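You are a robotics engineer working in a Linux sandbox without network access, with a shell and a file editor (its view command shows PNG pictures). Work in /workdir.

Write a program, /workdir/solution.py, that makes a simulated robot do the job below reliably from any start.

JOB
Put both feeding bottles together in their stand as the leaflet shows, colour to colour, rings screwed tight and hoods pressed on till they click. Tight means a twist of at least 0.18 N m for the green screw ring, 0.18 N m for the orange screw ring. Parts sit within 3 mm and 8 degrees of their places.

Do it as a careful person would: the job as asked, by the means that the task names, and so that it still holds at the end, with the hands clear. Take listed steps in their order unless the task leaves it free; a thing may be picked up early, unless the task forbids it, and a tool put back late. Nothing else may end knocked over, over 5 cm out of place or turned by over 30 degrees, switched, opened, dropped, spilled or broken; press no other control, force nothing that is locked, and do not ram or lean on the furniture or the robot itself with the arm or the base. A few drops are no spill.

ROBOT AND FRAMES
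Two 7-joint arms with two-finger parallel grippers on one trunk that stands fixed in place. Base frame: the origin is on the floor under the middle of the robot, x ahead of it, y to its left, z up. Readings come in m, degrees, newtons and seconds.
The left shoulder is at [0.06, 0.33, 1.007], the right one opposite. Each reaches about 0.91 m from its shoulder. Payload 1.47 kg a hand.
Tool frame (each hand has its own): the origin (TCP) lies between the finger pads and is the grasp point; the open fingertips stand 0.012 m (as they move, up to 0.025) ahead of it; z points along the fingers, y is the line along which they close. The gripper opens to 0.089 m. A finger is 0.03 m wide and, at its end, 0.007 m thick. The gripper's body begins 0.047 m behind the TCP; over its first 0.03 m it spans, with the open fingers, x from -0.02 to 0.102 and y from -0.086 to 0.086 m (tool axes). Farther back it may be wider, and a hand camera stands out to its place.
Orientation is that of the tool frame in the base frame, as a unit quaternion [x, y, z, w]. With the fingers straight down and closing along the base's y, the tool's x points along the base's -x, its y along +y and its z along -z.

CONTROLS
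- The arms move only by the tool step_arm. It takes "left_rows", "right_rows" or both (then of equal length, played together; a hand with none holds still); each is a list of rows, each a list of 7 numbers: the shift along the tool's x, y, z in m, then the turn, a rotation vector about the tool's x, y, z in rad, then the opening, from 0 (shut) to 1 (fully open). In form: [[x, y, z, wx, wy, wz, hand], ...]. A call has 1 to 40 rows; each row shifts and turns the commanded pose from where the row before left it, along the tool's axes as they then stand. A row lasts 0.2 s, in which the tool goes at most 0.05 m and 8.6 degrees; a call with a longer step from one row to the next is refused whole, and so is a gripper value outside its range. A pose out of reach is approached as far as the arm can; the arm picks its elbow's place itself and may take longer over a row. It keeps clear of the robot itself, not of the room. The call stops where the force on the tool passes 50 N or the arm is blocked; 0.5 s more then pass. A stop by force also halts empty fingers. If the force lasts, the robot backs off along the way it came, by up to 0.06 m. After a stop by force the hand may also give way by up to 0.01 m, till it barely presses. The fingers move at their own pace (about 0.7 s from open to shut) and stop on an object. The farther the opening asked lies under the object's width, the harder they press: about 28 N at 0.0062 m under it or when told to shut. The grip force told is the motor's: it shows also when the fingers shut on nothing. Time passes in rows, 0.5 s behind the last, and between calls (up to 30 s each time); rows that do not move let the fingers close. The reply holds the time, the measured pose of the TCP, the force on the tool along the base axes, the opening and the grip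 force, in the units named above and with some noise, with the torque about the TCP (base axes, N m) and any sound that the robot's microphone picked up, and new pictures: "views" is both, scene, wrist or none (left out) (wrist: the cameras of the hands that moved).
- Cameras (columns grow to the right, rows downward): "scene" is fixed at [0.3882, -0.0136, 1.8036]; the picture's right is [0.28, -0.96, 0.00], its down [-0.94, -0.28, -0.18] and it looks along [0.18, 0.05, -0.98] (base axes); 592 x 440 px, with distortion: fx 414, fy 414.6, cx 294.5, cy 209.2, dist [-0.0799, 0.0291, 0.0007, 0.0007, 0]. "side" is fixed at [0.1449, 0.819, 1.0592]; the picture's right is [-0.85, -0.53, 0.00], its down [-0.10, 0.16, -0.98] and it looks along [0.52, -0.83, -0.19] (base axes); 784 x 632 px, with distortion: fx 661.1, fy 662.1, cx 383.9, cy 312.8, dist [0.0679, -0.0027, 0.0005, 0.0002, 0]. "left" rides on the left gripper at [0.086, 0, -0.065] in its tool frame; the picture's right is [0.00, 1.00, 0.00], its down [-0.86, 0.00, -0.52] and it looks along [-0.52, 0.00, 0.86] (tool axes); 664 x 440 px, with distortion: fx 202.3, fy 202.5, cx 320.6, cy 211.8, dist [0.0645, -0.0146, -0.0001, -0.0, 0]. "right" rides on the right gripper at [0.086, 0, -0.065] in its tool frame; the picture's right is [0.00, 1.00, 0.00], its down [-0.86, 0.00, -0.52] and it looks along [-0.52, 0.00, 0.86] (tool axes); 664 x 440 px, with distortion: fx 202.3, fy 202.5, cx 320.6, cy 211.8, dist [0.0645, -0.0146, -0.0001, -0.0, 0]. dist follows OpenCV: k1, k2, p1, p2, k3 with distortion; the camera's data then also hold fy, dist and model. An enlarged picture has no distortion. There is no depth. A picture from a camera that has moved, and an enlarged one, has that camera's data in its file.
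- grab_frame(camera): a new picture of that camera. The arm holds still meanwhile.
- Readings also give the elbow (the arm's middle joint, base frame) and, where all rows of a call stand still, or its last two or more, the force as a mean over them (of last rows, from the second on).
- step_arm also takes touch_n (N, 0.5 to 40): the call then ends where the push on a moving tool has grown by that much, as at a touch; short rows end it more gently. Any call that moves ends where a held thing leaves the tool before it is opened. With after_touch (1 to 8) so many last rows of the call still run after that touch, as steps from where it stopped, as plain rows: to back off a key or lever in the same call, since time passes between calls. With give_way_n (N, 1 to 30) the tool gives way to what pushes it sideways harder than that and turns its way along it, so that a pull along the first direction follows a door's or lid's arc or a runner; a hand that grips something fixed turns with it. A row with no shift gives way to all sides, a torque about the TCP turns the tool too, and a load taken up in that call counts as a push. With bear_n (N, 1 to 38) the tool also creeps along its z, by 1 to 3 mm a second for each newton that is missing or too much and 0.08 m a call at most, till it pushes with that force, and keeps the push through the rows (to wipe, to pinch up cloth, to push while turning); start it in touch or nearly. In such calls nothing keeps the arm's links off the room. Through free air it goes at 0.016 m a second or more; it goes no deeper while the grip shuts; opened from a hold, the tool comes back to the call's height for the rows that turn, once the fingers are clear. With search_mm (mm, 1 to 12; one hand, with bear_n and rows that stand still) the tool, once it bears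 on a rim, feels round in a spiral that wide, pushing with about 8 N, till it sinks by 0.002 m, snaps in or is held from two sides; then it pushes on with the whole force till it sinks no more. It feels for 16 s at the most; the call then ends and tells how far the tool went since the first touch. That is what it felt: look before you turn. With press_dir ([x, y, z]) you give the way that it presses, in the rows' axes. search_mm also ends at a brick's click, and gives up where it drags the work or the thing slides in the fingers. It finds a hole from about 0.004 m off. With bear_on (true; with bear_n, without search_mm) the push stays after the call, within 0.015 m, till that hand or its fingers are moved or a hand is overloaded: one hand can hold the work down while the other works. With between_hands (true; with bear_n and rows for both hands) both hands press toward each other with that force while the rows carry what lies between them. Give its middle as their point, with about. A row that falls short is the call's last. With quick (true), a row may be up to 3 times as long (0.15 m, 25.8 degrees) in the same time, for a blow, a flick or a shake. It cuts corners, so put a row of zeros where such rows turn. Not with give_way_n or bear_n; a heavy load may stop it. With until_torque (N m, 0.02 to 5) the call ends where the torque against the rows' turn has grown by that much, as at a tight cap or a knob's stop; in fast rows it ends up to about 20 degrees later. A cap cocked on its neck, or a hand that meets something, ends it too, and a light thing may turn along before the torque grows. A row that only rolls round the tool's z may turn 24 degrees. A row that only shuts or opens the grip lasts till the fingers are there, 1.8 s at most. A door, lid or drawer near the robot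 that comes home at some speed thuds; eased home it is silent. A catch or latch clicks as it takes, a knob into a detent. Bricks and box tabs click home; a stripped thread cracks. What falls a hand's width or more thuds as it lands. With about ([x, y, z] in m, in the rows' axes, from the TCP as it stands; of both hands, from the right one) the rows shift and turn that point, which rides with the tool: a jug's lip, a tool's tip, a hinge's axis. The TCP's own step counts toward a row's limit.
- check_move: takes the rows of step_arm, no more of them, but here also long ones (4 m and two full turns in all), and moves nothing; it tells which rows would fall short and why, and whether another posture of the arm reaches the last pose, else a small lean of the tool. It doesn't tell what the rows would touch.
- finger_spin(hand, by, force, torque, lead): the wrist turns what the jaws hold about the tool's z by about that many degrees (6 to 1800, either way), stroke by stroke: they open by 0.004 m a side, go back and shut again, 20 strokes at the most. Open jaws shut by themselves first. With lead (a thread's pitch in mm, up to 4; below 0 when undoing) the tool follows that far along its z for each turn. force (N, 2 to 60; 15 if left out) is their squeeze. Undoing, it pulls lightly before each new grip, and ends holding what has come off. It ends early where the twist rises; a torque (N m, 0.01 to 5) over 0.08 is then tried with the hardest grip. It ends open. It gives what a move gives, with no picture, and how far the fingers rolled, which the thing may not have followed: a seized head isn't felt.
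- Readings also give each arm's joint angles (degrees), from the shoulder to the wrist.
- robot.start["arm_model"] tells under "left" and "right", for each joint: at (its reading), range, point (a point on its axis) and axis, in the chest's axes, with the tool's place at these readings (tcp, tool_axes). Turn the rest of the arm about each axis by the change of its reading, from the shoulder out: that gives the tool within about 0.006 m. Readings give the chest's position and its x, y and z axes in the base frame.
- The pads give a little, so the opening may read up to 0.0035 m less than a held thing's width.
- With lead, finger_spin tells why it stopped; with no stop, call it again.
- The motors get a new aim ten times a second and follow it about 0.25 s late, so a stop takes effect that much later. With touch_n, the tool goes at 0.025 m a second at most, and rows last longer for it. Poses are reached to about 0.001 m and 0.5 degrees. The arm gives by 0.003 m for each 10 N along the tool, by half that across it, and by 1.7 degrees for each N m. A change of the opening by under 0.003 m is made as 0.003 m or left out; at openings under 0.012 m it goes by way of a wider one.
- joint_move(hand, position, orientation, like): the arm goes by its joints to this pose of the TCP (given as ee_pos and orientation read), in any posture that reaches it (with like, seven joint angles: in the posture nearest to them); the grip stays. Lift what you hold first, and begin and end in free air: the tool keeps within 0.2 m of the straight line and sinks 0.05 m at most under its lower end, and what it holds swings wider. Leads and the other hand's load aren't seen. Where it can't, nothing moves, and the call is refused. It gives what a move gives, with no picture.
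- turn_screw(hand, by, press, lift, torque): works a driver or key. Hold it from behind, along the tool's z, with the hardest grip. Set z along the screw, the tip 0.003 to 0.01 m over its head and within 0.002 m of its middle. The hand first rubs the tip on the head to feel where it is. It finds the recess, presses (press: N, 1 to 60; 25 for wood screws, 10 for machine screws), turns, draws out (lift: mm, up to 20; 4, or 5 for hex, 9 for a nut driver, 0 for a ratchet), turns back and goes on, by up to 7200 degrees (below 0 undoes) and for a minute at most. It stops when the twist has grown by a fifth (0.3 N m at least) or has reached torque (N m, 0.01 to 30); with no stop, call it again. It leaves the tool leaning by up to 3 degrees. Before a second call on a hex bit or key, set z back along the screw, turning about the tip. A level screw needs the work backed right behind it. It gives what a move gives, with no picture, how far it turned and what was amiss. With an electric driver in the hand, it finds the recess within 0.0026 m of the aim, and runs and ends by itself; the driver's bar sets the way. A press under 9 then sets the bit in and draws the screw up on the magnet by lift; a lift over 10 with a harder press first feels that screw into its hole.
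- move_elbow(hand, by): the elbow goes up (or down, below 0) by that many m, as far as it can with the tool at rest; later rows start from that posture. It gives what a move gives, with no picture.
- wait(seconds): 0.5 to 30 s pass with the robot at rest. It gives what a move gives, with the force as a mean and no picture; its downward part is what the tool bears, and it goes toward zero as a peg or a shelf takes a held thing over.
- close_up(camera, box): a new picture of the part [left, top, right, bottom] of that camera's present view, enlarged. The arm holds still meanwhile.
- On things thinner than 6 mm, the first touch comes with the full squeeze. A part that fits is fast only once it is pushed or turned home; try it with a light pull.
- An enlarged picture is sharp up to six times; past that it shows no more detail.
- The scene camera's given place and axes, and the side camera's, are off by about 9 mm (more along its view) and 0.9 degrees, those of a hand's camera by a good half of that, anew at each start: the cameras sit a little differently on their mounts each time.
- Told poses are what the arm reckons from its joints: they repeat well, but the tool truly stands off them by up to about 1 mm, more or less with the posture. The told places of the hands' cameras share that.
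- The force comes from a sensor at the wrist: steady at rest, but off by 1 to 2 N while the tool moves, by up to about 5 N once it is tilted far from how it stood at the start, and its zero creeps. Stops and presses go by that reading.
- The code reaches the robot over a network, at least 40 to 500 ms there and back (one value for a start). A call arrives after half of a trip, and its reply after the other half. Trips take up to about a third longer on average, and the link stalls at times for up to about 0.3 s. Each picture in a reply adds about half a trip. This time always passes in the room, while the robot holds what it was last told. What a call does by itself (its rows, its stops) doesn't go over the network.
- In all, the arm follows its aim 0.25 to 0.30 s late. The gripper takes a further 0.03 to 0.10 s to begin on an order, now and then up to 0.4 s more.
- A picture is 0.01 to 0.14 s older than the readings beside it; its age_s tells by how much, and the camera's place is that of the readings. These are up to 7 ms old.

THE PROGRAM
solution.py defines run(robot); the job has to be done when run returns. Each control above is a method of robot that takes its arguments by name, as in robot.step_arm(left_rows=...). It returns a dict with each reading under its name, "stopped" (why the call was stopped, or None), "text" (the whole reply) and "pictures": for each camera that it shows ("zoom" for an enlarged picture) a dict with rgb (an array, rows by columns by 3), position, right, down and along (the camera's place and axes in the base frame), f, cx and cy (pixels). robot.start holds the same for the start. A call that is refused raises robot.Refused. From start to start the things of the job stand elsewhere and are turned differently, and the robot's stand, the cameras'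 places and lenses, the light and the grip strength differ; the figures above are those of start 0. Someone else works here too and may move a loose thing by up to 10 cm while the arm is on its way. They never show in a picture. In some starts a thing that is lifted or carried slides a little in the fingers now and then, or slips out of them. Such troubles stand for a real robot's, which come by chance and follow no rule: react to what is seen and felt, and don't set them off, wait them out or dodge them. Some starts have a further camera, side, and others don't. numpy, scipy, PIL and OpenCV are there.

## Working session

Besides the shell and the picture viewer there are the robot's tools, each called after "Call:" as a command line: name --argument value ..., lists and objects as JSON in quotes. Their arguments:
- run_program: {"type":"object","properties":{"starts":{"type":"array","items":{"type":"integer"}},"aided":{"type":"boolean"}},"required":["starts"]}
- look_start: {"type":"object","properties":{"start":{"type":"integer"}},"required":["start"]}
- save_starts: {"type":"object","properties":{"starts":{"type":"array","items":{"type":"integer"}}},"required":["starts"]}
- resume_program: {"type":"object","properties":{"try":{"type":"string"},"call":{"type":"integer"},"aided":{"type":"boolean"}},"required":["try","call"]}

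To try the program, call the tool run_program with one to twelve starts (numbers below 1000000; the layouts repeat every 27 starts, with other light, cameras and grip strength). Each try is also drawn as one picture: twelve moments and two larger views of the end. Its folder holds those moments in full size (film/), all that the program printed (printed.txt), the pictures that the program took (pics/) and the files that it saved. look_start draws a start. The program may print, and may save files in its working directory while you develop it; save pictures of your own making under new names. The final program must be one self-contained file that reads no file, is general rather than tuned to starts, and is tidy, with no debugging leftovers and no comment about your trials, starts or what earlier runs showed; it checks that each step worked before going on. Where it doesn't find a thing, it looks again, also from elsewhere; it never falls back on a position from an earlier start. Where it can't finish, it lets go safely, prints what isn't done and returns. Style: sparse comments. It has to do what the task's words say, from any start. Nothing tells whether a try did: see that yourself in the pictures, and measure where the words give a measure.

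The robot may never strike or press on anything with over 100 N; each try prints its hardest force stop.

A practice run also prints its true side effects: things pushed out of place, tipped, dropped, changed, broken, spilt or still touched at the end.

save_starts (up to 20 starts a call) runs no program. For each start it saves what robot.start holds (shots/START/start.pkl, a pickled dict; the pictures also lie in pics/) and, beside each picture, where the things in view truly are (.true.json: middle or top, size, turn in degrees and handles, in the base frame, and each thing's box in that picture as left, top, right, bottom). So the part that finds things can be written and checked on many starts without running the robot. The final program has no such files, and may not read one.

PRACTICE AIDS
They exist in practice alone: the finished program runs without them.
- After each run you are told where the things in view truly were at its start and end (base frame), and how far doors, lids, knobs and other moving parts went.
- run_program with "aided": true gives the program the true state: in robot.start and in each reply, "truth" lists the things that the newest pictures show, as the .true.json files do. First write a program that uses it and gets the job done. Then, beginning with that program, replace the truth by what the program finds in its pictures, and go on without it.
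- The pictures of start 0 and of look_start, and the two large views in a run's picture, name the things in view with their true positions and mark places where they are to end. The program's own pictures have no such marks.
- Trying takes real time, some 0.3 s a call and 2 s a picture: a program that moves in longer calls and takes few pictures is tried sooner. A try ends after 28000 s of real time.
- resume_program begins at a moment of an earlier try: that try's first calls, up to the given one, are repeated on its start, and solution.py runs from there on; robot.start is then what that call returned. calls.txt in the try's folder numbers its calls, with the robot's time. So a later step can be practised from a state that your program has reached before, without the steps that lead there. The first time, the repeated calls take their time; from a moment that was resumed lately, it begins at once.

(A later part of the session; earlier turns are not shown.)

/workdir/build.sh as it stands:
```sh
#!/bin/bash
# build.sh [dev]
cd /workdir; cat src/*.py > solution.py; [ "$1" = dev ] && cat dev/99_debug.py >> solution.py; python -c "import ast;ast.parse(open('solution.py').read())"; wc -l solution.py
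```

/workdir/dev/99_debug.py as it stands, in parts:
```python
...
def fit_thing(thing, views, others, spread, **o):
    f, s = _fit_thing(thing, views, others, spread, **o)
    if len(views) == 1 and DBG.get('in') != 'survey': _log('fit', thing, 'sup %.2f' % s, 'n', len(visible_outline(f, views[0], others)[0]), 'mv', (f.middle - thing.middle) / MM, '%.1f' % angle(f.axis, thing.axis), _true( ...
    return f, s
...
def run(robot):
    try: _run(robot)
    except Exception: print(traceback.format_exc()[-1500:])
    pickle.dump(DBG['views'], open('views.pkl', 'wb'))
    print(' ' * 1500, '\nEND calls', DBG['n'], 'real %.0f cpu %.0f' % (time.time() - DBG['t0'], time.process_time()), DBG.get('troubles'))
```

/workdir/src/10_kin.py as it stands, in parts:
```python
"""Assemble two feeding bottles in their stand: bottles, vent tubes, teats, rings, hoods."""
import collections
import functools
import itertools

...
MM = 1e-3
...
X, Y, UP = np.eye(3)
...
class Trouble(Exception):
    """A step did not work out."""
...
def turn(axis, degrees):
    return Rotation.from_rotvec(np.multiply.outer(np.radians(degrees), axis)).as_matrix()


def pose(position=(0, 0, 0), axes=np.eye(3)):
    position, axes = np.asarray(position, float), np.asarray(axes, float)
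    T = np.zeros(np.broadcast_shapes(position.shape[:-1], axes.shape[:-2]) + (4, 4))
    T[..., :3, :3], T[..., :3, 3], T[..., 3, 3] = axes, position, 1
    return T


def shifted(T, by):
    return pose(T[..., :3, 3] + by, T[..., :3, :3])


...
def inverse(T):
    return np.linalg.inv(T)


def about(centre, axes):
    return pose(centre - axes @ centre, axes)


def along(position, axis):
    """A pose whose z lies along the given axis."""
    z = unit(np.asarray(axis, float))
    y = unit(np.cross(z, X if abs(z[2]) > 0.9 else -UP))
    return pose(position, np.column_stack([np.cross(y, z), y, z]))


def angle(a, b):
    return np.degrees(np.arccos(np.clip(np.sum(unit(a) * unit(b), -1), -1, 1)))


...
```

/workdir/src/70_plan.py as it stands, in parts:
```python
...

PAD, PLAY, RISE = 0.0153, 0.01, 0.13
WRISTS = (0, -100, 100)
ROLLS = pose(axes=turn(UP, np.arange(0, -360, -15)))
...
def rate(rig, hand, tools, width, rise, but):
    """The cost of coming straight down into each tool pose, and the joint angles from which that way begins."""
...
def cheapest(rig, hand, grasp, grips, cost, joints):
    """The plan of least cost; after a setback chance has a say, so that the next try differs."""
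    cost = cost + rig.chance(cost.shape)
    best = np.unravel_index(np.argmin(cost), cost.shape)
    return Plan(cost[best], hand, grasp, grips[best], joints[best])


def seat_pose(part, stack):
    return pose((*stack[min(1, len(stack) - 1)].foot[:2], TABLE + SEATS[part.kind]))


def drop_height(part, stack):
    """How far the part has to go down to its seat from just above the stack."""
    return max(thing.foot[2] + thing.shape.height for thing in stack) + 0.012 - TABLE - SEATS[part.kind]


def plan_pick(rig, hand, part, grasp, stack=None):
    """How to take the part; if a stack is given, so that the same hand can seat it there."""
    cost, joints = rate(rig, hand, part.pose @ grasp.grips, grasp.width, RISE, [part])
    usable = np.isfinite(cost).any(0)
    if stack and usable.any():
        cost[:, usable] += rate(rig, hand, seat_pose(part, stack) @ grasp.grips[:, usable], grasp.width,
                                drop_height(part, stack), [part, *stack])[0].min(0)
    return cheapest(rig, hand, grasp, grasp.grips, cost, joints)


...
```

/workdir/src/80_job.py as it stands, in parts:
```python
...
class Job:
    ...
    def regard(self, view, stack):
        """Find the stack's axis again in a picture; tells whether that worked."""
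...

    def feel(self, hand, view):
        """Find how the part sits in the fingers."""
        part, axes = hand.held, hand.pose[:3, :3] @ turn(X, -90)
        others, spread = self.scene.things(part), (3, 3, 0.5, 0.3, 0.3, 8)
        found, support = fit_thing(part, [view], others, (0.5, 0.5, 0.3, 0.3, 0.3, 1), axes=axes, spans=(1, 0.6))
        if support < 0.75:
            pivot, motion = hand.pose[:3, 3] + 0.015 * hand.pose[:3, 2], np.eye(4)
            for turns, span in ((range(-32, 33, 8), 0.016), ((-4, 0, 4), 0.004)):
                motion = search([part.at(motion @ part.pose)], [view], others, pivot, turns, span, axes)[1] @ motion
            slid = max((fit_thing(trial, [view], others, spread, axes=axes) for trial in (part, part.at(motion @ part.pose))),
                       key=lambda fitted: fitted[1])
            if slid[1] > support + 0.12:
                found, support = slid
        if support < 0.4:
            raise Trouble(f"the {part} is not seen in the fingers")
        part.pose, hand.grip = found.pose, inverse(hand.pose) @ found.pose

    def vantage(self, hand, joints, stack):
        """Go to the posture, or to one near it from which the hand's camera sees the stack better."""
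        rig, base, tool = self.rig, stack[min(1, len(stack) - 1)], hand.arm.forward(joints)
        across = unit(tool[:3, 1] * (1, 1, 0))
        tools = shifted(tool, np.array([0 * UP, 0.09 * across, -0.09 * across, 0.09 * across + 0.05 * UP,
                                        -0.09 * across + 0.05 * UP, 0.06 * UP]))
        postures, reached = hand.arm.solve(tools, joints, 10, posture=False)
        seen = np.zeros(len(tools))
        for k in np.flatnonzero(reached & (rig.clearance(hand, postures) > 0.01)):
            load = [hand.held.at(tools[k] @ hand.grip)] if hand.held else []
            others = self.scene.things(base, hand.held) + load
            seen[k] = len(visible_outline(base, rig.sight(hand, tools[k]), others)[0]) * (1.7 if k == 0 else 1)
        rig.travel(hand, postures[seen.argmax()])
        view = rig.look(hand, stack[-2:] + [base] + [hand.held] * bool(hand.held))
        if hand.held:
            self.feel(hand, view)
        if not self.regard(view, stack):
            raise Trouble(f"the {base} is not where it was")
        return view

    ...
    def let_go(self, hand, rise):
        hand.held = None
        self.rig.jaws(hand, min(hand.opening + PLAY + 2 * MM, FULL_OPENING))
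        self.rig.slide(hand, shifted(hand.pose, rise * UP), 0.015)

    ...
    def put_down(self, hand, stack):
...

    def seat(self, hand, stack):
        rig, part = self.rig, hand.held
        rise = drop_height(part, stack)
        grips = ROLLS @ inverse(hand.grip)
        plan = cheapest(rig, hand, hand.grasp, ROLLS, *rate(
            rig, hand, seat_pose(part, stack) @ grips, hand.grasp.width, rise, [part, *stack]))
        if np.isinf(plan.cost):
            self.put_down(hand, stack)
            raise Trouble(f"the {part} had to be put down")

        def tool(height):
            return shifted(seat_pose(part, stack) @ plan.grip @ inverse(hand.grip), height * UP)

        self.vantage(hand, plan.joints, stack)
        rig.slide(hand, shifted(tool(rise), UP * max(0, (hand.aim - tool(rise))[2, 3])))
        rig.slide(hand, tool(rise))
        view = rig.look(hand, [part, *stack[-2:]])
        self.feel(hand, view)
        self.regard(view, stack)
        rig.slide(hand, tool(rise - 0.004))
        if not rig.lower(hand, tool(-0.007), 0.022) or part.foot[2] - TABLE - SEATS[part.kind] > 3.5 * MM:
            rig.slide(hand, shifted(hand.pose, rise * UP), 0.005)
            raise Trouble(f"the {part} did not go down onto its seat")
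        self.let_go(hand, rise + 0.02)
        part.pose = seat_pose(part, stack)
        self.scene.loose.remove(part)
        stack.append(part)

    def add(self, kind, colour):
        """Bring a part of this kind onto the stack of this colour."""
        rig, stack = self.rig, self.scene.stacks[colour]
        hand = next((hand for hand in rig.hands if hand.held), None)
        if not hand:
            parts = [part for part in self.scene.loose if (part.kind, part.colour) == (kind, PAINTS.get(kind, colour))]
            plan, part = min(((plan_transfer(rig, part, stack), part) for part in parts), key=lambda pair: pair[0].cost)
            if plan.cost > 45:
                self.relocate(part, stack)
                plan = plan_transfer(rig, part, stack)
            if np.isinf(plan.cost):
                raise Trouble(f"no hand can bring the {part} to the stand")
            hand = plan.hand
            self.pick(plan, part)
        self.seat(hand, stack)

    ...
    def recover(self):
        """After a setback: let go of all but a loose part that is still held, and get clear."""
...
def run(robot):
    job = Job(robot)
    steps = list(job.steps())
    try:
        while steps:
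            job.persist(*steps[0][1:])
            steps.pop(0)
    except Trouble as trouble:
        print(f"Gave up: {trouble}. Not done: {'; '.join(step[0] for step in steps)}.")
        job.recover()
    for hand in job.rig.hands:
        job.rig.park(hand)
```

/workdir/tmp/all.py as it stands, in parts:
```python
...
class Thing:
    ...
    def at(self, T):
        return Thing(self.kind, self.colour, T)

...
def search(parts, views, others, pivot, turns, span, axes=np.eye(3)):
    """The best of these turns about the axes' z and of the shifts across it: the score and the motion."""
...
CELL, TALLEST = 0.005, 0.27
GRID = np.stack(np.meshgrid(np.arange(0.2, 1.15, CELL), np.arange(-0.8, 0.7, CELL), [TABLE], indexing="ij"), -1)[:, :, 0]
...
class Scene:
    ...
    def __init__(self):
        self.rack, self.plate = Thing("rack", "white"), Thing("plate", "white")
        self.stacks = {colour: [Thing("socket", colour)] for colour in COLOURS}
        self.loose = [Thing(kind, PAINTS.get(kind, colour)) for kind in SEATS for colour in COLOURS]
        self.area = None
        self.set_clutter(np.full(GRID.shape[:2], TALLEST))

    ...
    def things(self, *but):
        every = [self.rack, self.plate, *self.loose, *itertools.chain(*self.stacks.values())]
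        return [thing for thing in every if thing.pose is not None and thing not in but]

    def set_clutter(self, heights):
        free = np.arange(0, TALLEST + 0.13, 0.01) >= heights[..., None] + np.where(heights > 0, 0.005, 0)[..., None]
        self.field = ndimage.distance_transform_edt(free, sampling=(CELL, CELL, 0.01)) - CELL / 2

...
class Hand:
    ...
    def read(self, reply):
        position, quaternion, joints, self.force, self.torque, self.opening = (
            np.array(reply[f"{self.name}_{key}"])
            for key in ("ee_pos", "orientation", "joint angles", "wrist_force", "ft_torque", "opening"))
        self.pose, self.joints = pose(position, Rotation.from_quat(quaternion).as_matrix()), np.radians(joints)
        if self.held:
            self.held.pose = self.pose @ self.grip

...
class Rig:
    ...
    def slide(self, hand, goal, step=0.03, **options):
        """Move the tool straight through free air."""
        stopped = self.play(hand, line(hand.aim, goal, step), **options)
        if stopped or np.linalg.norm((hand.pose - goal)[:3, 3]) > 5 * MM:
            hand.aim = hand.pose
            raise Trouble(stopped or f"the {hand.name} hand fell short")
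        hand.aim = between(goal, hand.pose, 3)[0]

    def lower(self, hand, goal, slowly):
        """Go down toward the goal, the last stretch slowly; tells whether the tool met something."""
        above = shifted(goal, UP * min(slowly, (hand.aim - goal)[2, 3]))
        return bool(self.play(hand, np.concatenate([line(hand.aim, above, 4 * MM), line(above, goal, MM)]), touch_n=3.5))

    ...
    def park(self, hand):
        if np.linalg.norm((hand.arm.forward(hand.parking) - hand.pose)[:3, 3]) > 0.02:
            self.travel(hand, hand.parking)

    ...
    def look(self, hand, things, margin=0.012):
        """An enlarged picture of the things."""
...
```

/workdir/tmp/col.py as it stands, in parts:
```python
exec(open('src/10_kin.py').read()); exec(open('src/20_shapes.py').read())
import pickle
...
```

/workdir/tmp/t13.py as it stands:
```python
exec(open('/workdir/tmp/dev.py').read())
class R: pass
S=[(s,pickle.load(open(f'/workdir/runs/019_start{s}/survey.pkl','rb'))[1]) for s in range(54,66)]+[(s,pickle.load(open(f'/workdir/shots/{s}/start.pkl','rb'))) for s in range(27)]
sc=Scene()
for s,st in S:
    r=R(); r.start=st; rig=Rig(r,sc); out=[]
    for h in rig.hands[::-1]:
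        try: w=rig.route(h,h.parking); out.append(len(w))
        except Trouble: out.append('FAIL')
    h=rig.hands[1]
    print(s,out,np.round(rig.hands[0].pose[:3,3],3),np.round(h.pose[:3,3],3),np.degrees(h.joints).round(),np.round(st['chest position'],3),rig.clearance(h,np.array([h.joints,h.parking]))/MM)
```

```bash
cd /workdir && sed -i "s/r.start=st;/st.setdefault('pictures',dict(left=None,right=None)); r.start=st;/" tmp/t13.py && python tmp/t13.py | cut -c1-170
```

```text
54 [2, 2] [0.44 0.15 1.03] [ 0.43 -0.18  1.04] [  77.  -24.  -46.  121.  -18.   77. -142.] [-0.    0.    1.01] [16.05 30.  ]
55 ['FAIL', 'FAIL'] [0.45 0.29 0.98] [ 0.46 -0.05  0.99] [  28.    3.    7.  110.   -0.   67. -144.] [-0.    0.    1.01] [-6.1 30. ]
56 ['FAIL', 2] [0.38 0.11 1.09] [ 0.5  -0.35  0.99] [  81.  -30.  -72.  119.  -29.   74. -159.] [-0.    0.    1.01] [-6.1 30. ]
57 [2, 3] [0.43 0.16 1.01] [ 0.43 -0.17  1.02] [  81.  -23.  -50.  123.  -18.   73. -141.] [ 0.   -0.    1.01] [-5.7 30. ]
58 [2, 2] [0.41 0.22 1.08] [ 0.48 -0.1   1.  ] [  22.    1.    7.  110.   -0.   69. -152.] [-0.   -0.    1.01] [-6.1 30. ]
59 [1, 2] [0.38 0.26 1.09] [ 0.39 -0.05  1.06] [  36.   -9.    4.  111.    1.   78. -140.] [ 0.   -0.    1.01] [30. 30.]
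60 [2, 'FAIL'] [0.44 0.35 0.99] [ 0.46 -0.07  1.01] [  29.   -1.    4.  111.    0.   70. -147.] [0.   0.   1.01] [-5.83 30.  ]
61 [4, 2] [0.42 0.2  1.06] [ 0.53 -0.25  1.  ] [ -76.   19.   94.  110.  -20.   73. -155.] [ 0.   -0.    1.01] [-6.1 30. ]
62 [1, 3] [0.47 0.26 1.  ] [ 0.45 -0.67  1.03] [-27.   7. -15.  98.   2.  75. 138.] [-0.    0.    1.01] [ 7.27 30.  ]
63 [2, 'FAIL'] [0.49 0.21 0.99] [ 0.44 -0.13  1.05] [  56.  -11.  -26.  114.   -5.   76. -149.] [-0.   -0.    1.01] [22.67 30.  ]
64 [2, 'FAIL'] [0.44 0.14 0.99] [ 0.39 -0.25  1.04] [  75.  -41.  -44.  128.  -28.   85. -138.] [-0.   -0.    1.01] [18.47 30.  ]
65 [2, 1] [0.41 0.21 1.04] [ 0.44 -0.16  1.06] [  86.  -22.  -51.  114.  -17.   81. -140.] [-0.   -0.    1.01] [30. 30.]
0 [2, 2] [0.42 0.2  1.08] [ 0.42 -0.2   1.08] [  77.  -28.  -44.  116.  -19.   85. -142.] [-0.    0.    1.01] [30. 30.]
1 ['FAIL', 2] [0.49 0.41 1.  ] [ 0.45 -0.12  0.99] [  32.   -6.   -3.  119.   -0.   67. -151.] [ 0.   -0.    1.01] [-6.1 30. ]
2 [2, 1] [0.44 0.14 1.03] [ 0.38 -0.26  1.09] [  74.  -44.  -40.  122.  -27.   94. -139.] [-0.   -0.    1.01] [30. 30.]
3 [2, 2] [0.42 0.19 1.08] [ 0.42 -0.2   1.07] [  77.  -30.  -44.  119.  -21.   84. -141.] [0.   0.   1.01] [30. 30.]
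4 [1, 1] [0.35 0.17 1.09] [ 0.45 -0.1   1.05] [  30.   -4.    0.  109.    0.   76. -149.] [-0.    0.    1.01] [21.63 30.  ]
5 [2, 1] [0.43 0.33 1.06] [ 0.45 -0.1   1.  ] [  31.   -4.    0.  115.   -0.   69. -150.] [-0.   -0.    1.01] [-6.1 30. ]
6 [1, 1] [0.49 0.39 1.01] [ 0.38 -0.08  1.09] [  44.  -13.   -5.  111.   -1.   82. -141.] [-0.   -0.    1.01] [30. 30.]
7 [2, 2] [0.43 0.17 1.05] [ 0.44 -0.15  1.04] [  82.  -20.  -49.  116.  -15.   77. -142.] [-0.   -0.    1.01] [19.27 30.  ]
8 ['FAIL', 2] [0.45 0.27 1.04] [ 0.48 -0.24  0.99] [  77.  -16.  -59.  121.  -15.   68. -156.] [-0.    0.    1.01] [-6.1 30. ]
9 [2, 2] [0.37 0.12 1.08] [ 0.42 -0.2   1.05] [  81.  -32.  -48.  122.  -23.   82. -138.] [-0.    0.    1.01] [22.42 30.  ]
10 [2, 2] [0.46 0.08 1.  ] [ 0.38 -0.26  1.06] [  73.  -44.  -41.  127.  -28.   89. -139.] [-0.   -0.    1.01] [30. 30.]
11 [2, 'FAIL'] [0.49 0.21 0.99] [ 0.42 -0.19  1.08] [  82.  -28.  -47.  115.  -20.   85. -140.] [0.   0.   1.01] [30. 30.]
12 [2, 2] [0.37 0.12 1.07] [ 0.41 -0.22  1.09] [  80.  -35.  -44.  117.  -24.   90. -139.] [ 0.   -0.    1.01] [30. 30.]
13 [2, 'FAIL'] [0.44 0.16 0.99] [ 0.38 -0.27  1.08] [  72.  -46.  -40.  125.  -28.   93. -139.] [0.   0.   1.01] [30. 30.]
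14 ['FAIL', 2] [0.43 0.17 1.01] [ 0.48 -0.2   0.98] [  76.  -10.  -56.  120.   -9.   66. -156.] [-0.   -0.    1.01] [-6.1 30. ]
15 [3, 2] [0.36 0.15 1.09] [ 0.46 -0.19  1.  ] [  94.  -28.  -64.  122.  -26.   73. -138.] [0.   0.   1.01] [-6.1 30. ]
16 [2, 1] [0.45 0.09 1.04] [ 0.37 -0.28  1.09] [  73.  -47.  -39.  124.  -28.   95. -139.] [0.   0.   1.01] [30. 30.]
17 [2, 2] [0.46 0.08 1.  ] [ 0.39 -0.26  1.09] [  75.  -42.  -41.  121.  -26.   93. -139.] [-0.   -0.    1.01] [30. 30.]
18 [1, 1] [0.41 0.52 1.05] [ 0.42 -0.36  1.09] [-65. -34.  44. 117.  23.  89. 153.] [-0.    0.    1.01] [30. 30.]
19 [2, 1] [0.38 0.11 1.09] [ 0.4  -0.24  1.06] [  75.  -39.  -43.  124.  -25.   87. -139.] [0.   0.   1.01] [30. 30.]
20 [2, 1] [0.39 0.06 1.06] [ 0.4  -0.24  1.06] [  75.  -39.  -43.  124.  -25.   86. -139.] [0.   0.   1.01] [30. 30.]
21 [1, 4] [0.47 0.36 1.07] [ 0.38 -0.08  1.09] [  45.  -14.   -6.  112.   -2.   82. -141.] [-0.    0.    1.01] [30. 30.]
22 [2, 2] [0.37 0.27 1.09] [ 0.46 -0.06  1.01] [  31.    1.    4.  109.   -0.   70. -146.] [0.   0.   1.01] [-6.1 30. ]
23 ['FAIL', 2] [0.46 0.08 1.  ] [ 0.46 -0.22  0.99] [  97.  -39.  -66.  123.  -36.   78. -135.] [ 0.   -0.    1.01] [-6.1 30. ]
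24 [1, 2] [0.4  0.24 1.05] [ 0.52 -0.09  1.02] [   3.    9.   26.   99.   -4.   73. -150.] [-0.   -0.    1.01] [-5.7 30. ]
25 [2, 'FAIL'] [0.46 0.08 0.98] [ 0.45 -0.25  1.08] [  95.  -42.  -57.  112.  -35.   94. -136.] [0.   0.   1.01] [30. 30.]
26 [3, 1] [0.5  0.09 1.09] [ 0.49 -0.23  1.01] [ 106.  -45.  -71.  115.  -42.   85. -133.] [-0.    0.    1.01] [-6.1 30. ]
```

```bash
cd /workdir && python - <<'E'
def sub(f,a,b,n=1):
    s=open(f).read(); assert s.count(a)>=1,(f,a); open(f,'w').write(s.replace(a,b) if n==0 else s.replace(a,b,n))
sub('src/50_scene.py',"self.set_clutter(np.full(GRID.shape[:2], TALLEST))","self.set_clutter(np.interp(GRID[..., 0], (0.6, 0.75), (0.19, TALLEST)))")
sub('src/70_plan.py',"PAD, PLAY, RISE = 0.0153, 0.01, 0.13","PAD, PLAY, RISE, LIFT = 0.0153, 0.01, 0.13, 0.08")
sub('src/70_plan.py',"""        cost[:, usable] += rate(rig, hand, seat_pose(part, stack) @ grasp.grips[:, usable], grasp.width,
                                drop_height(part, stack), [part, *stack])[0].min(0)""","""        seated = seat_pose(part, stack) @ grasp.grips[:, usable]
        cost[:, usable] += rate(rig, hand, seated, grasp.width, LIFT, [part, *stack])[0].min(0)""")
s=open('src/80_job.py').read()
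a=s.index("    def feel(self"); b=s.index("    def vantage(")
s=s[:a]+'''    def feel(self, hand, view):
        """Find how the part sits in the fingers, where it can only slide and swing between the pads."""
        axes, others = hand.pose[:3, :3] @ turn(X, -90), self.scene.things(hand.held)
        squash = min(1, hand.opening / hand.grasp.width) if hand.held.kind == "teat" else 1
        part = hand.held.at(about(hand.held.middle, axes @ np.diag([1, 1, squash]) @ axes.T) @ hand.held.pose)
        found, support = fit_thing(part, [view], others, (0.5, 0.5, 0.3, 0.3, 0.3, 1), axes=axes, spans=(1, 0.6))
        if support < 0.7:
            pivot, motion = hand.pose[:3, 3] + 0.015 * hand.pose[:3, 2], np.eye(4)
            for turns, span in ((range(-32, 33, 8), 0.02), ((-4, 0, 4), 0.005)):
                motion = search([part.at(motion @ part.pose)], [view], others, pivot, turns, span, axes)[1] @ motion
            slid = max((fit_thing(trial, [view], others, (3, 3, 0.5, 0.3, 0.3, 8), axes=axes)
                        for trial in (part, part.at(motion @ part.pose))), key=lambda fitted: fitted[1])
            if slid[1] > support + 0.12:
                found, support = slid
        if support < 0.4:
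            raise Trouble(f"the {part} is not seen in the fingers")
        hand.held.pose = found.pose @ inverse(part.pose) @ hand.held.pose
        hand.grip = inverse(hand.pose) @ hand.held.pose

'''+s[b:]
a=s.index("    def seat(self"); b=s.index("    def add(")
s=s[:a]+'''    def seat(self, hand, stack):
        rig, part = self.rig, hand.held
        rise = drop_height(part, stack)
        grips = ROLLS @ inverse(hand.grip)
        plan = cheapest(rig, hand, hand.grasp, ROLLS, *rate(
            rig, hand, seat_pose(part, stack) @ grips, hand.grasp.width, LIFT, [part, *stack]))
        if np.isinf(plan.cost):
            self.put_down(hand, stack)
            raise Trouble(f"the {part} had to be put down")
        self.vantage(hand, plan.joints, stack)
        facing = seat_pose(part, stack) @ plan.grip @ inverse(hand.grip)

        def tool(height):
            upright = pose(part.foot, along(part.foot, part.axis)[:3, :3])
            return shifted(seat_pose(part, stack) @ plan.grip @ inverse(hand.grip), height * UP)

        rig.slide(hand, shifted(tool(rise), UP * max(0, (hand.aim - tool(rise))[2, 3])))
        rig.slide(hand, tool(rise))
        view = rig.look(hand, [part, *stack[-2:]])
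        self.feel(hand, view)
        self.regard(view, stack)
        rig.slide(hand, tool(rise - 0.004))
        for _ in range(3):
            touched = rig.lower(hand, tool(-0.007), 0.022)
            self.feel(hand, rig.look(hand, [part]))
            if touched and seated(part, stack, 3.5 * MM):
                break
        else:
            rig.slide(hand, shifted(hand.pose, rise * UP), 0.005)
            raise Trouble(f"the {part} did not go down onto its seat")
        self.let_go(hand, LIFT)
        self.inspect(hand, part, stack)

    def inspect(self, hand, part, stack):
        """See that a part just let go sits on its seat; from then on it belongs to the stack."""
        view, part.pose = self.rig.look(hand, [part]), seat_pose(part, stack)
        found, support = fit_thing(part, [view], self.scene.things(part), (1.5, 1.5, 1.5, 2, 2, 0))
        if support < 0.45 or not seated(found, stack, 3.5 * MM):
            part.pose = found.pose if support > 0.6 else None
            raise Trouble(f"the {part} does not sit right")
        self.scene.loose.remove(part)
        stack.append(part)

'''+s[b:]
s=s.replace('''        facing = seat_pose(part, stack) @ plan.grip @ inverse(hand.grip)

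        def tool(height):
            upright = pose(part.foot, along(part.foot, part.axis)[:3, :3])
''','''
        def tool(height):
''')
s=s.replace('''        job.recover()
    for hand in job.rig.hands:
        job.rig.park(hand)
''','''        job.recover()
    for hand in job.rig.hands:
        with contextlib.suppress(Trouble):
            job.rig.park(hand)
''')
open('src/80_job.py','w').write(s)
sub('src/10_kin.py' if 'import collections' in open('src/10_kin.py').read() else 'src/00_head.py',"import collections\n","import collections\nimport contextlib\n")
sub('src/70_plan.py','''def drop_height(''','''def seated(part, stack, within):
    miss = part.middle - part.at(seat_pose(part, stack)).middle
    return max(np.hypot(*miss[:2]), abs(miss[2])) < within and angle(part.axis, UP) < 6


def drop_height(''')
sub('src/70_plan.py',"""        seated = seat_pose(part, stack) @ grasp.grips[:, usable]
        cost[:, usable] += rate(rig, hand, seated,""","""        tools = seat_pose(part, stack) @ grasp.grips[:, usable]
        cost[:, usable] += rate(rig, hand, tools,""")
sub('dev/99_debug.py',"print(' ' * 1500, '\\nEND","print(' ' * 4000, '\\nEND")
E
python tmp/t13.py | grep -c FAIL; ./build.sh dev
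```

```text
0
1558 solution.py
```

Call:
run_program --starts '[54,55,56,57,58,59,60,61,62,9]' --aided true

```text
start 54: the program ran to its end; ended at 286 s after 140 calls; force stops 0; side effects: none; picture: runs/022_start54/film.png
truly, at the start (base frame, m): bottle stand middle [0.697, 0.043, 0.757], turned -90.0 degrees; green feeding bottle middle [0.725, -0.13, 0.799], turned -113.0 degrees; vent tube middle [0.818, 0.337, 0.754], turned -113.0 degrees; teat middle [0.573, 0.071, 0.761], turned 170.0 degrees; orange feeding bottle middle [0.692, -0.252, 0.799], turned -37.0 degrees; vent tube middle [0.56, 0.277, 0.754], turned -111.0 degrees; teat middle [0.551, -0.14, 0.761], turned -24.0 degrees; green screw ring middle [0.593, 0.142, 0.75], turned 9.0 degrees; green hood middle [0.536, -0.239, 0.765], turned -180.0 degrees; orange screw ring middle [0.589, -0.037, 0.75], turned 135.0 degrees; orange hood middle [0.641, 0.241, 0.765], turned -7.0 degrees; cone sieve middle [0.565, -0.42, 0.774], turned -90.0 degrees; drip rack middle [0.736, 0.269, 0.774], turned -86.0 degrees
truly, at the end (base frame, m): bottle stand middle [0.697, 0.043, 0.757], turned -90.0 degrees; green feeding bottle middle [0.697, 0.089, 0.809], turned -98.0 degrees; vent tube middle [0.815, 0.326, 0.754], turned -116.0 degrees; teat middle [0.573, 0.071, 0.761], turned 170.0 degrees; orange feeding bottle middle [0.697, -0.003, 0.809], turned -7.0 degrees; vent tube middle [0.697, 0.089, 0.845], turned 120.0 degrees; teat middle [0.551, -0.14, 0.761], turned -24.0 degrees; green screw ring middle [0.593, 0.142, 0.75], turned 9.0 degrees; green hood middle [0.536, -0.239, 0.765], turned -180.0 degrees; orange screw ring middle [0.589, -0.037, 0.75],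 turned 135.0 degrees; orange hood middle [0.641, 0.241, 0.765], turned -7.0 degrees; cone sieve middle [0.565, -0.42, 0.774], turned -90.0 degrees; pulp cup middle [0.565, -0.53, 0.769], turned -90.0 degrees; berry press crank middle [0.574, -0.652, 0.762], turned -84.0 degrees
                                                                                                                                                                                                                                                                                                                                                                                                                                                                                                                                                                                                                                                                                                                                                                                                                                                                                                                                                                                                                                                                                                                                                                                                                                                                                                                                                                                                                                                                                                                                                                                                                                                                                                                                                                                                                                                                                                                                                                                                                                                                                                                                                                                                        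                                                              
END calls 140 real 361 cpu 24 ['130:stopped in row 15 (left hand): the force on the tool changed by as muc', '135:the blue vent tube has moved', '136:no hand can take the blue vent tube', '137:no hand can take the blue vent tube', '137:no hand can take the blue vent tube', '137:no hand can take the blue vent tube']

start 55: the program ran to its end; ended at 396 s after 276 calls; force stops 0; side effects: none; picture: runs/022_start55/film.png
truly, at the start (base frame, m): bottle stand middle [0.658, 0.137, 0.757], turned -94.0 degrees; green feeding bottle middle [0.675, -0.03, 0.799], turned 12.0 degrees; vent tube middle [0.763, 0.422, 0.753], turned 25.0 degrees; teat middle [0.539, 0.188, 0.761], turned 129.0 degrees; orange feeding bottle middle [0.687, -0.119, 0.799], turned -119.0 degrees; vent tube middle [0.664, 0.428, 0.754], turned -50.0 degrees; teat middle [0.468, 0.243, 0.761], turned -157.0 degrees; green screw ring middle [0.518, 0.103, 0.75], turned 109.0 degrees; green hood middle [0.561, -0.097, 0.765], turned -115.0 degrees; orange screw ring middle [0.499, 0.009, 0.75], turned 110.0 degrees; orange hood middle [0.506, 0.363, 0.765], turned -41.0 degrees; drip rack middle [0.715, 0.362, 0.774], turned -99.0 degrees; cone sieve middle [0.515, -0.37, 0.774], turned -90.0 degrees; press bowl middle [0.679, -0.35, 0.773], turned -12.0 degrees
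truly, at the end (base frame, m): bottle stand middle [0.658, 0.137, 0.757], turned -94.0 degrees; green feeding bottle middle [0.661, 0.183, 0.809], turned 29.0 degrees; vent tube middle [0.763, 0.422, 0.753], turned 25.0 degrees; teat middle [0.539, 0.188, 0.761], turned 129.0 degrees; orange feeding bottle middle [0.654, 0.09, 0.809], turned -103.0 degrees; vent tube middle [0.661, 0.184, 0.845], turned 109.0 degrees; teat middle [0.468, 0.243, 0.761], turned -157.0 degrees; green screw ring middle [0.518, 0.103, 0.75], turned 109.0 degrees; green hood middle [0.561, -0.097, 0.765], turned -115.0 degrees; orange screw ring middle [0.499, 0.009, 0.75], turned 110.0 degrees; orange hood middle [0.506, 0.363, 0.765], turned -41.0 degrees; cone sieve middle [0.515, -0.37, 0.774], turned -90.0 degrees; pulp cup middle [0.515, -0.48, 0.769], turned -90.0 degrees; berry press crank middle [0.524, -0.602, 0.762], turned -84.0 degrees; juice cup middle [0.515, -0.72, 0.769], turned -90.0 degrees
                                                                                                                                                                                                                                                                                                                                                                                                                                                                                                                                                                                                                                                                                                                                                                                                                                                                                                                                                                                                                                                                                                                                                                                                                                                                                                                                                                                                                                                  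                                                                                                                                                                                                                                                                                                                                                                                                                                                                                                                                                                                                                                                                                                                                                                                                                                         
END calls 276 real 474 cpu 26 ['125:the blue vent tube does not sit right', '154:the blue vent tube is not to be seen', '184:the blue vent tube is not to be seen', '214:the blue vent tube is not to be seen', '243:the blue vent tube is not to be seen', '274:the blue vent tube is not to be seen']

start 56: the program ran to its end; ended at 424 s after 255 calls; force stops 0; side effects: fb green vent is still touched; picture: runs/022_start56/film.png
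truly, at the start (base frame, m): bottle stand middle [0.603, -0.068, 0.757], turned -90.0 degrees; green feeding bottle middle [0.496, -0.007, 0.799], turned 25.0 degrees; vent tube middle [0.561, 0.206, 0.754], turned 89.0 degrees; teat middle [0.705, -0.024, 0.761], turned -110.0 degrees; orange feeding bottle middle [0.42, -0.291, 0.799], turned 35.0 degrees; vent tube middle [0.673, 0.217, 0.755], turned -157.0 degrees; teat middle [0.567, 0.104, 0.761], turned 77.0 degrees; green screw ring middle [0.488, 0.131, 0.75], turned 12.0 degrees; green hood middle [0.596, -0.387, 0.765], turned 103.0 degrees; orange screw ring middle [0.611, -0.302, 0.75], turned -37.0 degrees; orange hood middle [0.404, 0.035, 0.765], turned 130.0 degrees; cone sieve middle [0.465, -0.52, 0.774], turned -90.0 degrees; press bowl middle [0.629, -0.5, 0.773], turned -12.0 degrees; pulp cup middle [0.465, -0.63, 0.769], turned -90.0 degrees; drip rack middle [0.671, 0.139, 0.774], turned -67.0 degrees
truly, at the end (base frame, m): bottle stand middle [0.602, -0.069, 0.757], turned -90.0 degrees; green feeding bottle middle [0.603, -0.024, 0.809], turned 25.0 degrees; vent tube middle [0.337, 0.452, 1.025], turned 101.0 degrees; teat middle [0.705, -0.024, 0.761], turned -110.0 degrees; orange feeding bottle middle [0.603, -0.116, 0.809], turned 64.0 degrees; vent tube middle [0.603, 0.002, 0.87], turned 0.0 degrees; teat middle [0.567, 0.104, 0.761], turned 77.0 degrees; green screw ring middle [0.488, 0.131, 0.75], turned 12.0 degrees; green hood middle [0.596, -0.387, 0.765], turned 103.0 degrees; orange screw ring middle [0.611, -0.302, 0.75], turned -37.0 degrees; orange hood middle [0.404, 0.035, 0.765], turned 130.0 degrees; cone sieve middle [0.465, -0.52, 0.774], turned -90.0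 degrees; pulp cup middle [0.465, -0.63, 0.769], turned -90.0 degrees; press bowl middle [0.629, -0.5, 0.773], turned -12.0 degrees
                                                                                                                                                                                                                                                                                                                                                                                                                                                                                                                                                                                                                                                                                                                                                                                                                                                                                                                                                                                                                                                                                                                                                                                                                                                                                                                                                                                                                                                                                                                                                                                                                                                                                                                                                                                                                                                                                                                                                                                                                                                                                         
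END calls 255 real 605 cpu 31 ['123:the blue vent tube did not go down onto its seat', '138:the blue vent tube did not go down onto its seat', '163:stopped in row 15 (left hand): the force on the tool changed by as muc', '193:the blue vent tube did not go down onto its seat', '209:the blue vent tube did not go down onto its seat', '227:the blue vent tube did not go down onto its seat', '245:the blue vent tube did not go down onto its seat', '251:the orange bottle is not where it was']

start 57: the program ran to its end; ended at 236 s after 127 calls; force stops 0; side effects: none; picture: runs/022_start57/film.png
truly, at the start (base frame, m): bottle stand middle [0.648, 0.056, 0.757], turned -2.0 degrees; green feeding bottle middle [0.527, -0.1, 0.799], turned -82.0 degrees; vent tube middle [0.521, 0.206, 0.754], turned 125.0 degrees; teat middle [0.788, 0.059, 0.761], turned 59.0 degrees; orange feeding bottle middle [0.74, -0.095, 0.799], turned -128.0 degrees; vent tube middle [0.854, 0.308, 0.754], turned -55.0 degrees; teat middle [0.531, -0.262, 0.761], turned -89.0 degrees; green screw ring middle [0.507, 0.034, 0.75], turned -18.0 degrees; green hood middle [0.532, -0.185, 0.765], turned 163.0 degrees; orange screw ring middle [0.613, -0.092, 0.75], turned -75.0 degrees; orange hood middle [0.628, 0.206, 0.765], turned -46.0 degrees; cone sieve middle [0.565, -0.47, 0.774], turned -90.0 degrees; drip rack middle [0.751, 0.254, 0.774], turned -104.0 degrees
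truly, at the end (base frame, m): bottle stand middle [0.648, 0.056, 0.757], turned -2.0 degrees; green feeding bottle middle [0.602, 0.057, 0.809], turned -67.0 degrees; vent tube middle [0.602, 0.057, 0.845], turned 94.0 degrees; teat middle [0.788, 0.059, 0.761], turned 59.0 degrees; orange feeding bottle middle [0.693, 0.054, 0.809], turned -114.0 degrees; vent tube middle [0.854, 0.308, 0.754], turned -55.0 degrees; teat middle [0.531, -0.262, 0.761], turned -89.0 degrees; green screw ring middle [0.507, 0.034, 0.75], turned -18.0 degrees; green hood middle [0.532, -0.185, 0.765], turned 163.0 degrees; orange screw ring middle [0.613, -0.092, 0.75], turned -75.0 degrees; orange hood middle [0.628, 0.206, 0.765], turned -46.0 degrees; cone sieve middle [0.565, -0.47, 0.774], turned -90.0 degrees; pulp cup middle [0.565, -0.58, 0.769], turned -90.0 degrees
                                                                                                                                                                                                                                                                                                                                                                                                                                                                                                                                                                                                                                                                                                                                                                                                                                                                                                                                                                                                                                                                                                                                                                                                                                                                                                                                                                                                                                                                                                                                                                                       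                                                                                                                                                                                                                                                                                                                                                                                                                                                                                                                                                                                                                                                                                                           
END calls 127 real 308 cpu 22 ['124:no hand can take the blue vent tube', '124:no hand can take the blue vent tube', '124:no hand can take the blue vent tube', '124:no hand can take the blue vent tube', '124:no hand can take the blue vent tube', '124:no hand can take the blue vent tube']

start 58: the program ran to its end; ended at 274 s after 168 calls; force stops 0; side effects: none; picture: runs/022_start58/film.png
truly, at the start (base frame, m): bottle stand middle [0.652, 0.137, 0.757], turned 65.0 degrees; green feeding bottle middle [0.7, -0.014, 0.799], turned 18.0 degrees; vent tube middle [0.676, 0.331, 0.753], turned -29.0 degrees; teat middle [0.531, 0.165, 0.761], turned -155.0 degrees; orange feeding bottle middle [0.592, -0.14, 0.799], turned -79.0 degrees; vent tube middle [0.712, 0.422, 0.754], turned -41.0 degrees; teat middle [0.604, -0.023, 0.761], turned 146.0 degrees; green screw ring middle [0.48, 0.31, 0.75], turned -93.0 degrees; green hood middle [0.43, -0.102, 0.765], turned 74.0 degrees; orange screw ring middle [0.536, -0.227, 0.75], turned -76.0 degrees; orange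 hood middle [0.398, 0.146, 0.765], turned -23.0 degrees; cone sieve middle [0.465, -0.37, 0.774], turned -90.0 degrees; press bowl middle [0.629, -0.35, 0.773], turned -12.0 degrees; drip rack middle [0.621, 0.348, 0.774], turned -107.0 degrees; pulp cup middle [0.465, -0.48, 0.769], turned -90.0 degrees; leaflet middle [0.852, 0.092, 0.873], turned -89.0 degrees
truly, at the end (base frame, m): bottle stand middle [0.651, 0.137, 0.757], turned 66.0 degrees; green feeding bottle middle [0.632, 0.095, 0.809], turned 19.0 degrees; vent tube middle [0.676, 0.331, 0.753], turned -29.0 degrees; teat middle [0.531, 0.165, 0.761], turned -155.0 degrees; orange feeding bottle middle [0.669, 0.178, 0.809], turned -18.0 degrees; vent tube middle [0.631, 0.095, 0.845], turned -45.0 degrees; teat middle [0.604, -0.023, 0.761], turned 146.0 degrees; green screw ring middle [0.48, 0.31, 0.75], turned -93.0 degrees; green hood middle [0.43, -0.102, 0.765], turned 74.0 degrees; orange screw ring middle [0.536, -0.227, 0.75], turned -76.0 degrees; orange hood middle [0.398, 0.146, 0.765], turned -23.0 degrees; cone sieve middle [0.465, -0.37, 0.774], turned -90.0 degrees; pulp cup middle [0.465, -0.48, 0.769], turned -90.0 degrees; berry press crank middle [0.474, -0.602, 0.762], turned -84.0 degrees; drip rack middle [0.621, 0.348, 0.774], turned -107.0 degrees; press bowl middle [0.629, -0.35, 0.773], turned -12.0 degrees
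                                                                                                                                                                                                                                                                                                                                                                                                                                                                                                                                                                                                                                                                                                                                                                                                                                                                                                                                                                                                                                                                                                                                                                                                                                                                                                                                                                                                                                                                                                                                                                                                                                                                                                                                                                                                                                                                                                                                                                                                                                                                                                                                   
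END calls 168 real 400 cpu 34 ['136:the blue vent tube is not seen in the fingers', '143:the blue vent tube is not seen in the fingers', '150:the blue vent tube is not seen in the fingers', '165:no hand can take the blue vent tube', '165:no hand can take the blue vent tube', '165:no hand can take the blue vent tube', '165:no hand can take the blue vent tube', '165:no hand can take the blue vent tube', '165:no hand can take the blue vent tube']

start 59: the program ran to its end; ended at 325 s after 158 calls; force stops 0; side effects: fb orange vent is still touched; picture: runs/022_start59/film.png
truly, at the start (base frame, m): bottle stand middle [0.66, 0.045, 0.757], turned -90.0 degrees; green feeding bottle middle [0.713, -0.128, 0.799], turned 62.0 degrees; vent tube middle [0.742, 0.388, 0.754], turned 95.0 degrees; teat middle [0.455, 0.145, 0.761], turned 53.0 degrees; orange feeding bottle middle [0.619, -0.249, 0.799], turned 92.0 degrees; vent tube middle [0.712, 0.187, 0.754], turned 176.0 degrees; teat middle [0.595, 0.313, 0.761], turned 96.0 degrees; green screw ring middle [0.556, 0.131, 0.75], turned 161.0 degrees; green hood middle [0.537, 0.018, 0.765], turned 24.0 degrees; orange screw ring middle [0.6, -0.145, 0.75], turned -79.0 degrees; orange hood middle [0.466, 0.269, 0.765], turned -138.0 degrees
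truly, at the end (base frame, m): bottle stand middle [0.659, 0.044, 0.757], turned -90.0 degrees; green feeding bottle middle [0.659, 0.09, 0.809], turned 78.0 degrees; vent tube middle [0.658, 0.089, 0.845], turned -41.0 degrees; teat middle [0.455, 0.145, 0.761], turned 53.0 degrees; orange feeding bottle middle [0.66, -0.002, 0.809], turned 106.0 degrees; vent tube middle [0.349, 0.449, 1.061], turned -105.0 degrees; teat middle [0.595, 0.313, 0.761], turned 96.0 degrees; green screw ring middle [0.556, 0.131, 0.75], turned 161.0 degrees; green hood middle [0.537, 0.018, 0.765], turned 24.0 degrees; orange screw ring middle [0.6, -0.145, 0.75], turned -79.0 degrees; orange hood middle [0.466, 0.269, 0.765], turned -138.0 degrees; cone sieve middle [0.515, -0.42, 0.774], turned -90.0 degrees; pulp cup middle [0.515, -0.53, 0.769], turned -90.0 degrees; berry press crank middle [0.524, -0.652, 0.762], turned -84.0 degrees; press bowl middle [0.679, -0.4, 0.773], turned -12.0 degrees
                                                                                                                                                                                                                                                                                                                                                                                                                                                                                                                                                                                                                                                                                                                                                                                                                                                                                                                                                                                                                                                                                                                                                                                                                                                                                                                                                                                                                                                       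                                                                                                                                                                                                                                                                                                                                                                                                                                                                                                                                                                                                                                                                                                                                                             
END calls 158 real 447 cpu 36 ['135:there is no place to put the blue vent tube down', '152:the blue vent tube did not go down onto its seat', '153:there is no place to put the blue vent tube down', '154:there is no place to put the blue vent tube down', '155:there is no place to put the blue vent tube down', '155:there is no place to put the blue vent tube down']

start 60: the program ran to its end; ended at 689 s after 460 calls; force stops 0; side effects: none; picture: runs/022_start60/film.png
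truly, at the start (base frame, m): bottle stand middle [0.597, 0.143, 0.757], turned 100.0 degrees; green feeding bottle middle [0.551, -0.196, 0.799], turned -129.0 degrees; vent tube middle [0.763, 0.435, 0.754], turned -63.0 degrees; teat middle [0.582, 0.375, 0.761], turned 132.0 degrees; orange feeding bottle middle [0.655, -0.117, 0.799], turned 75.0 degrees; vent tube middle [0.557, 0.336, 0.754], turned -9.0 degrees; teat middle [0.434, 0.053, 0.761], turned -117.0 degrees; green screw ring middle [0.516, -0.025, 0.75], turned 77.0 degrees; green hood middle [0.761, -0.203, 0.765], turned -40.0 degrees; orange screw ring middle [0.433, -0.227, 0.75], turned 21.0 degrees; orange hood middle [0.46, 0.346, 0.765], turned 133.0 degrees; drip rack middle [0.671, 0.354, 0.774], turned -91.0 degrees; cone sieve middle [0.465, -0.37, 0.774], turned -90.0 degrees; press bowl middle [0.629, -0.35, 0.773], turned -12.0 degrees
truly, at the end (base frame, m): bottle stand middle [0.599, 0.142, 0.757], turned 102.0 degrees; green feeding bottle middle [0.608, 0.097, 0.809], turned -113.0 degrees; vent tube middle [0.591, 0.187, 0.845], turned 153.0 degrees; teat middle [0.591, 0.187, 0.892], turned 119.0 degrees; orange feeding bottle middle [0.59, 0.187, 0.809], turned 106.0 degrees; vent tube middle [0.609, 0.097, 0.845], turned -13.0 degrees; teat middle [0.609, 0.097, 0.892], turned -132.0 degrees; green screw ring middle [0.608, 0.097, 0.866], turned -103.0 degrees; green hood middle [0.761, -0.203, 0.765], turned -40.0 degrees; orange screw ring middle [0.59, 0.187, 0.872], turned 53.0 degrees; orange hood middle [0.46, 0.346, 0.765], turned 133.0 degrees; cone sieve middle [0.465, -0.37, 0.774], turned -90.0 degrees; pulp cup middle [0.465, -0.48, 0.769], turned -90.0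 degrees; berry press crank middle [0.474, -0.602, 0.762], turned -84.0 degrees; press bowl middle [0.629, -0.35, 0.773], turned -12.0 degrees; juice cup middle [0.465, -0.72, 0.769], turned -90.0 degrees
                                                                                                                                                                                                                                                                                                                                                                                                                                                                                                                                                                                                                                                                                                                                                                                                                                                                                                                                                                                                                                                                                                                                                                                                                                                                                                                                                                                                                                                                                                                                                                                                                                                                                                                                                                                                                                                                                                                                                                                                                                                                                                                                                                                                 
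END calls 460 real 1238 cpu 51 ['146:the orange bottle is not where it was', '167:the blue vent tube did not go down onto its seat', '431:the right hand fell short', '436:the green bottle is not where it was', '441:the green bottle is not where it was', '446:the green bottle is not where it was', '451:the green bottle is not where it was', '456:the green bottle is not where it was']

start 61: the program ran to its end; ended at 299 s after 175 calls; force stops 0; side effects: none; picture: runs/022_start61/film.png
truly, at the start (base frame, m): bottle stand middle [0.678, -0.023, 0.757], turned -146.0 degrees; green feeding bottle middle [0.605, -0.161, 0.799], turned -20.0 degrees; vent tube middle [0.651, 0.21, 0.754], turned -51.0 degrees; teat middle [0.743, 0.181, 0.761], turned -117.0 degrees; orange feeding bottle middle [0.71, -0.258, 0.799], turned -121.0 degrees; vent tube middle [0.788, 0.325, 0.755], turned 130.0 degrees; teat middle [0.519, 0.084, 0.761], turned -116.0 degrees; green screw ring middle [0.622, 0.112, 0.75], turned -9.0 degrees; green hood middle [0.592, -0.266, 0.765], turned -145.0 degrees; orange screw ring middle [0.516, -0.016, 0.75], turned -71.0 degrees; orange hood middle [0.538, 0.203, 0.765], turned 62.0 degrees; cone sieve middle [0.565, -0.42, 0.774], turned -90.0 degrees; press bowl middle [0.729, -0.4, 0.773], turned -12.0 degrees; pulp cup middle [0.565, -0.53, 0.769], turned -90.0 degrees; drip rack middle [0.74, 0.296, 0.774], turned -84.0 degrees
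truly, at the end (base frame, m): bottle stand middle [0.678, -0.023, 0.757], turned -147.0 degrees; green feeding bottle middle [0.716, 0.002, 0.809], turned -5.0 degrees; vent tube middle [0.717, 0.002, 0.845], turned 49.0 degrees; teat middle [0.743, 0.181, 0.761], turned -117.0 degrees; orange feeding bottle middle [0.64, -0.047, 0.809], turned -92.0 degrees; vent tube middle [0.716, 0.266, 0.756], turned 57.0 degrees; teat middle [0.519, 0.084, 0.761], turned -116.0 degrees; green screw ring middle [0.622, 0.112, 0.75], turned -9.0 degrees; green hood middle [0.592, -0.266, 0.765], turned -145.0 degrees; orange screw ring middle [0.516, -0.016, 0.75], turned -71.0 degrees; orange hood middle [0.538, 0.203, 0.765], turned 62.0 degrees; cone sieve middle [0.565, -0.42, 0.774], turned -90.0 degrees; pulp cup middle [0.565, -0.53, 0.769], turned -90.0 degrees; berry press crank middle [0.574, -0.652, 0.762], turned -84.0 degrees
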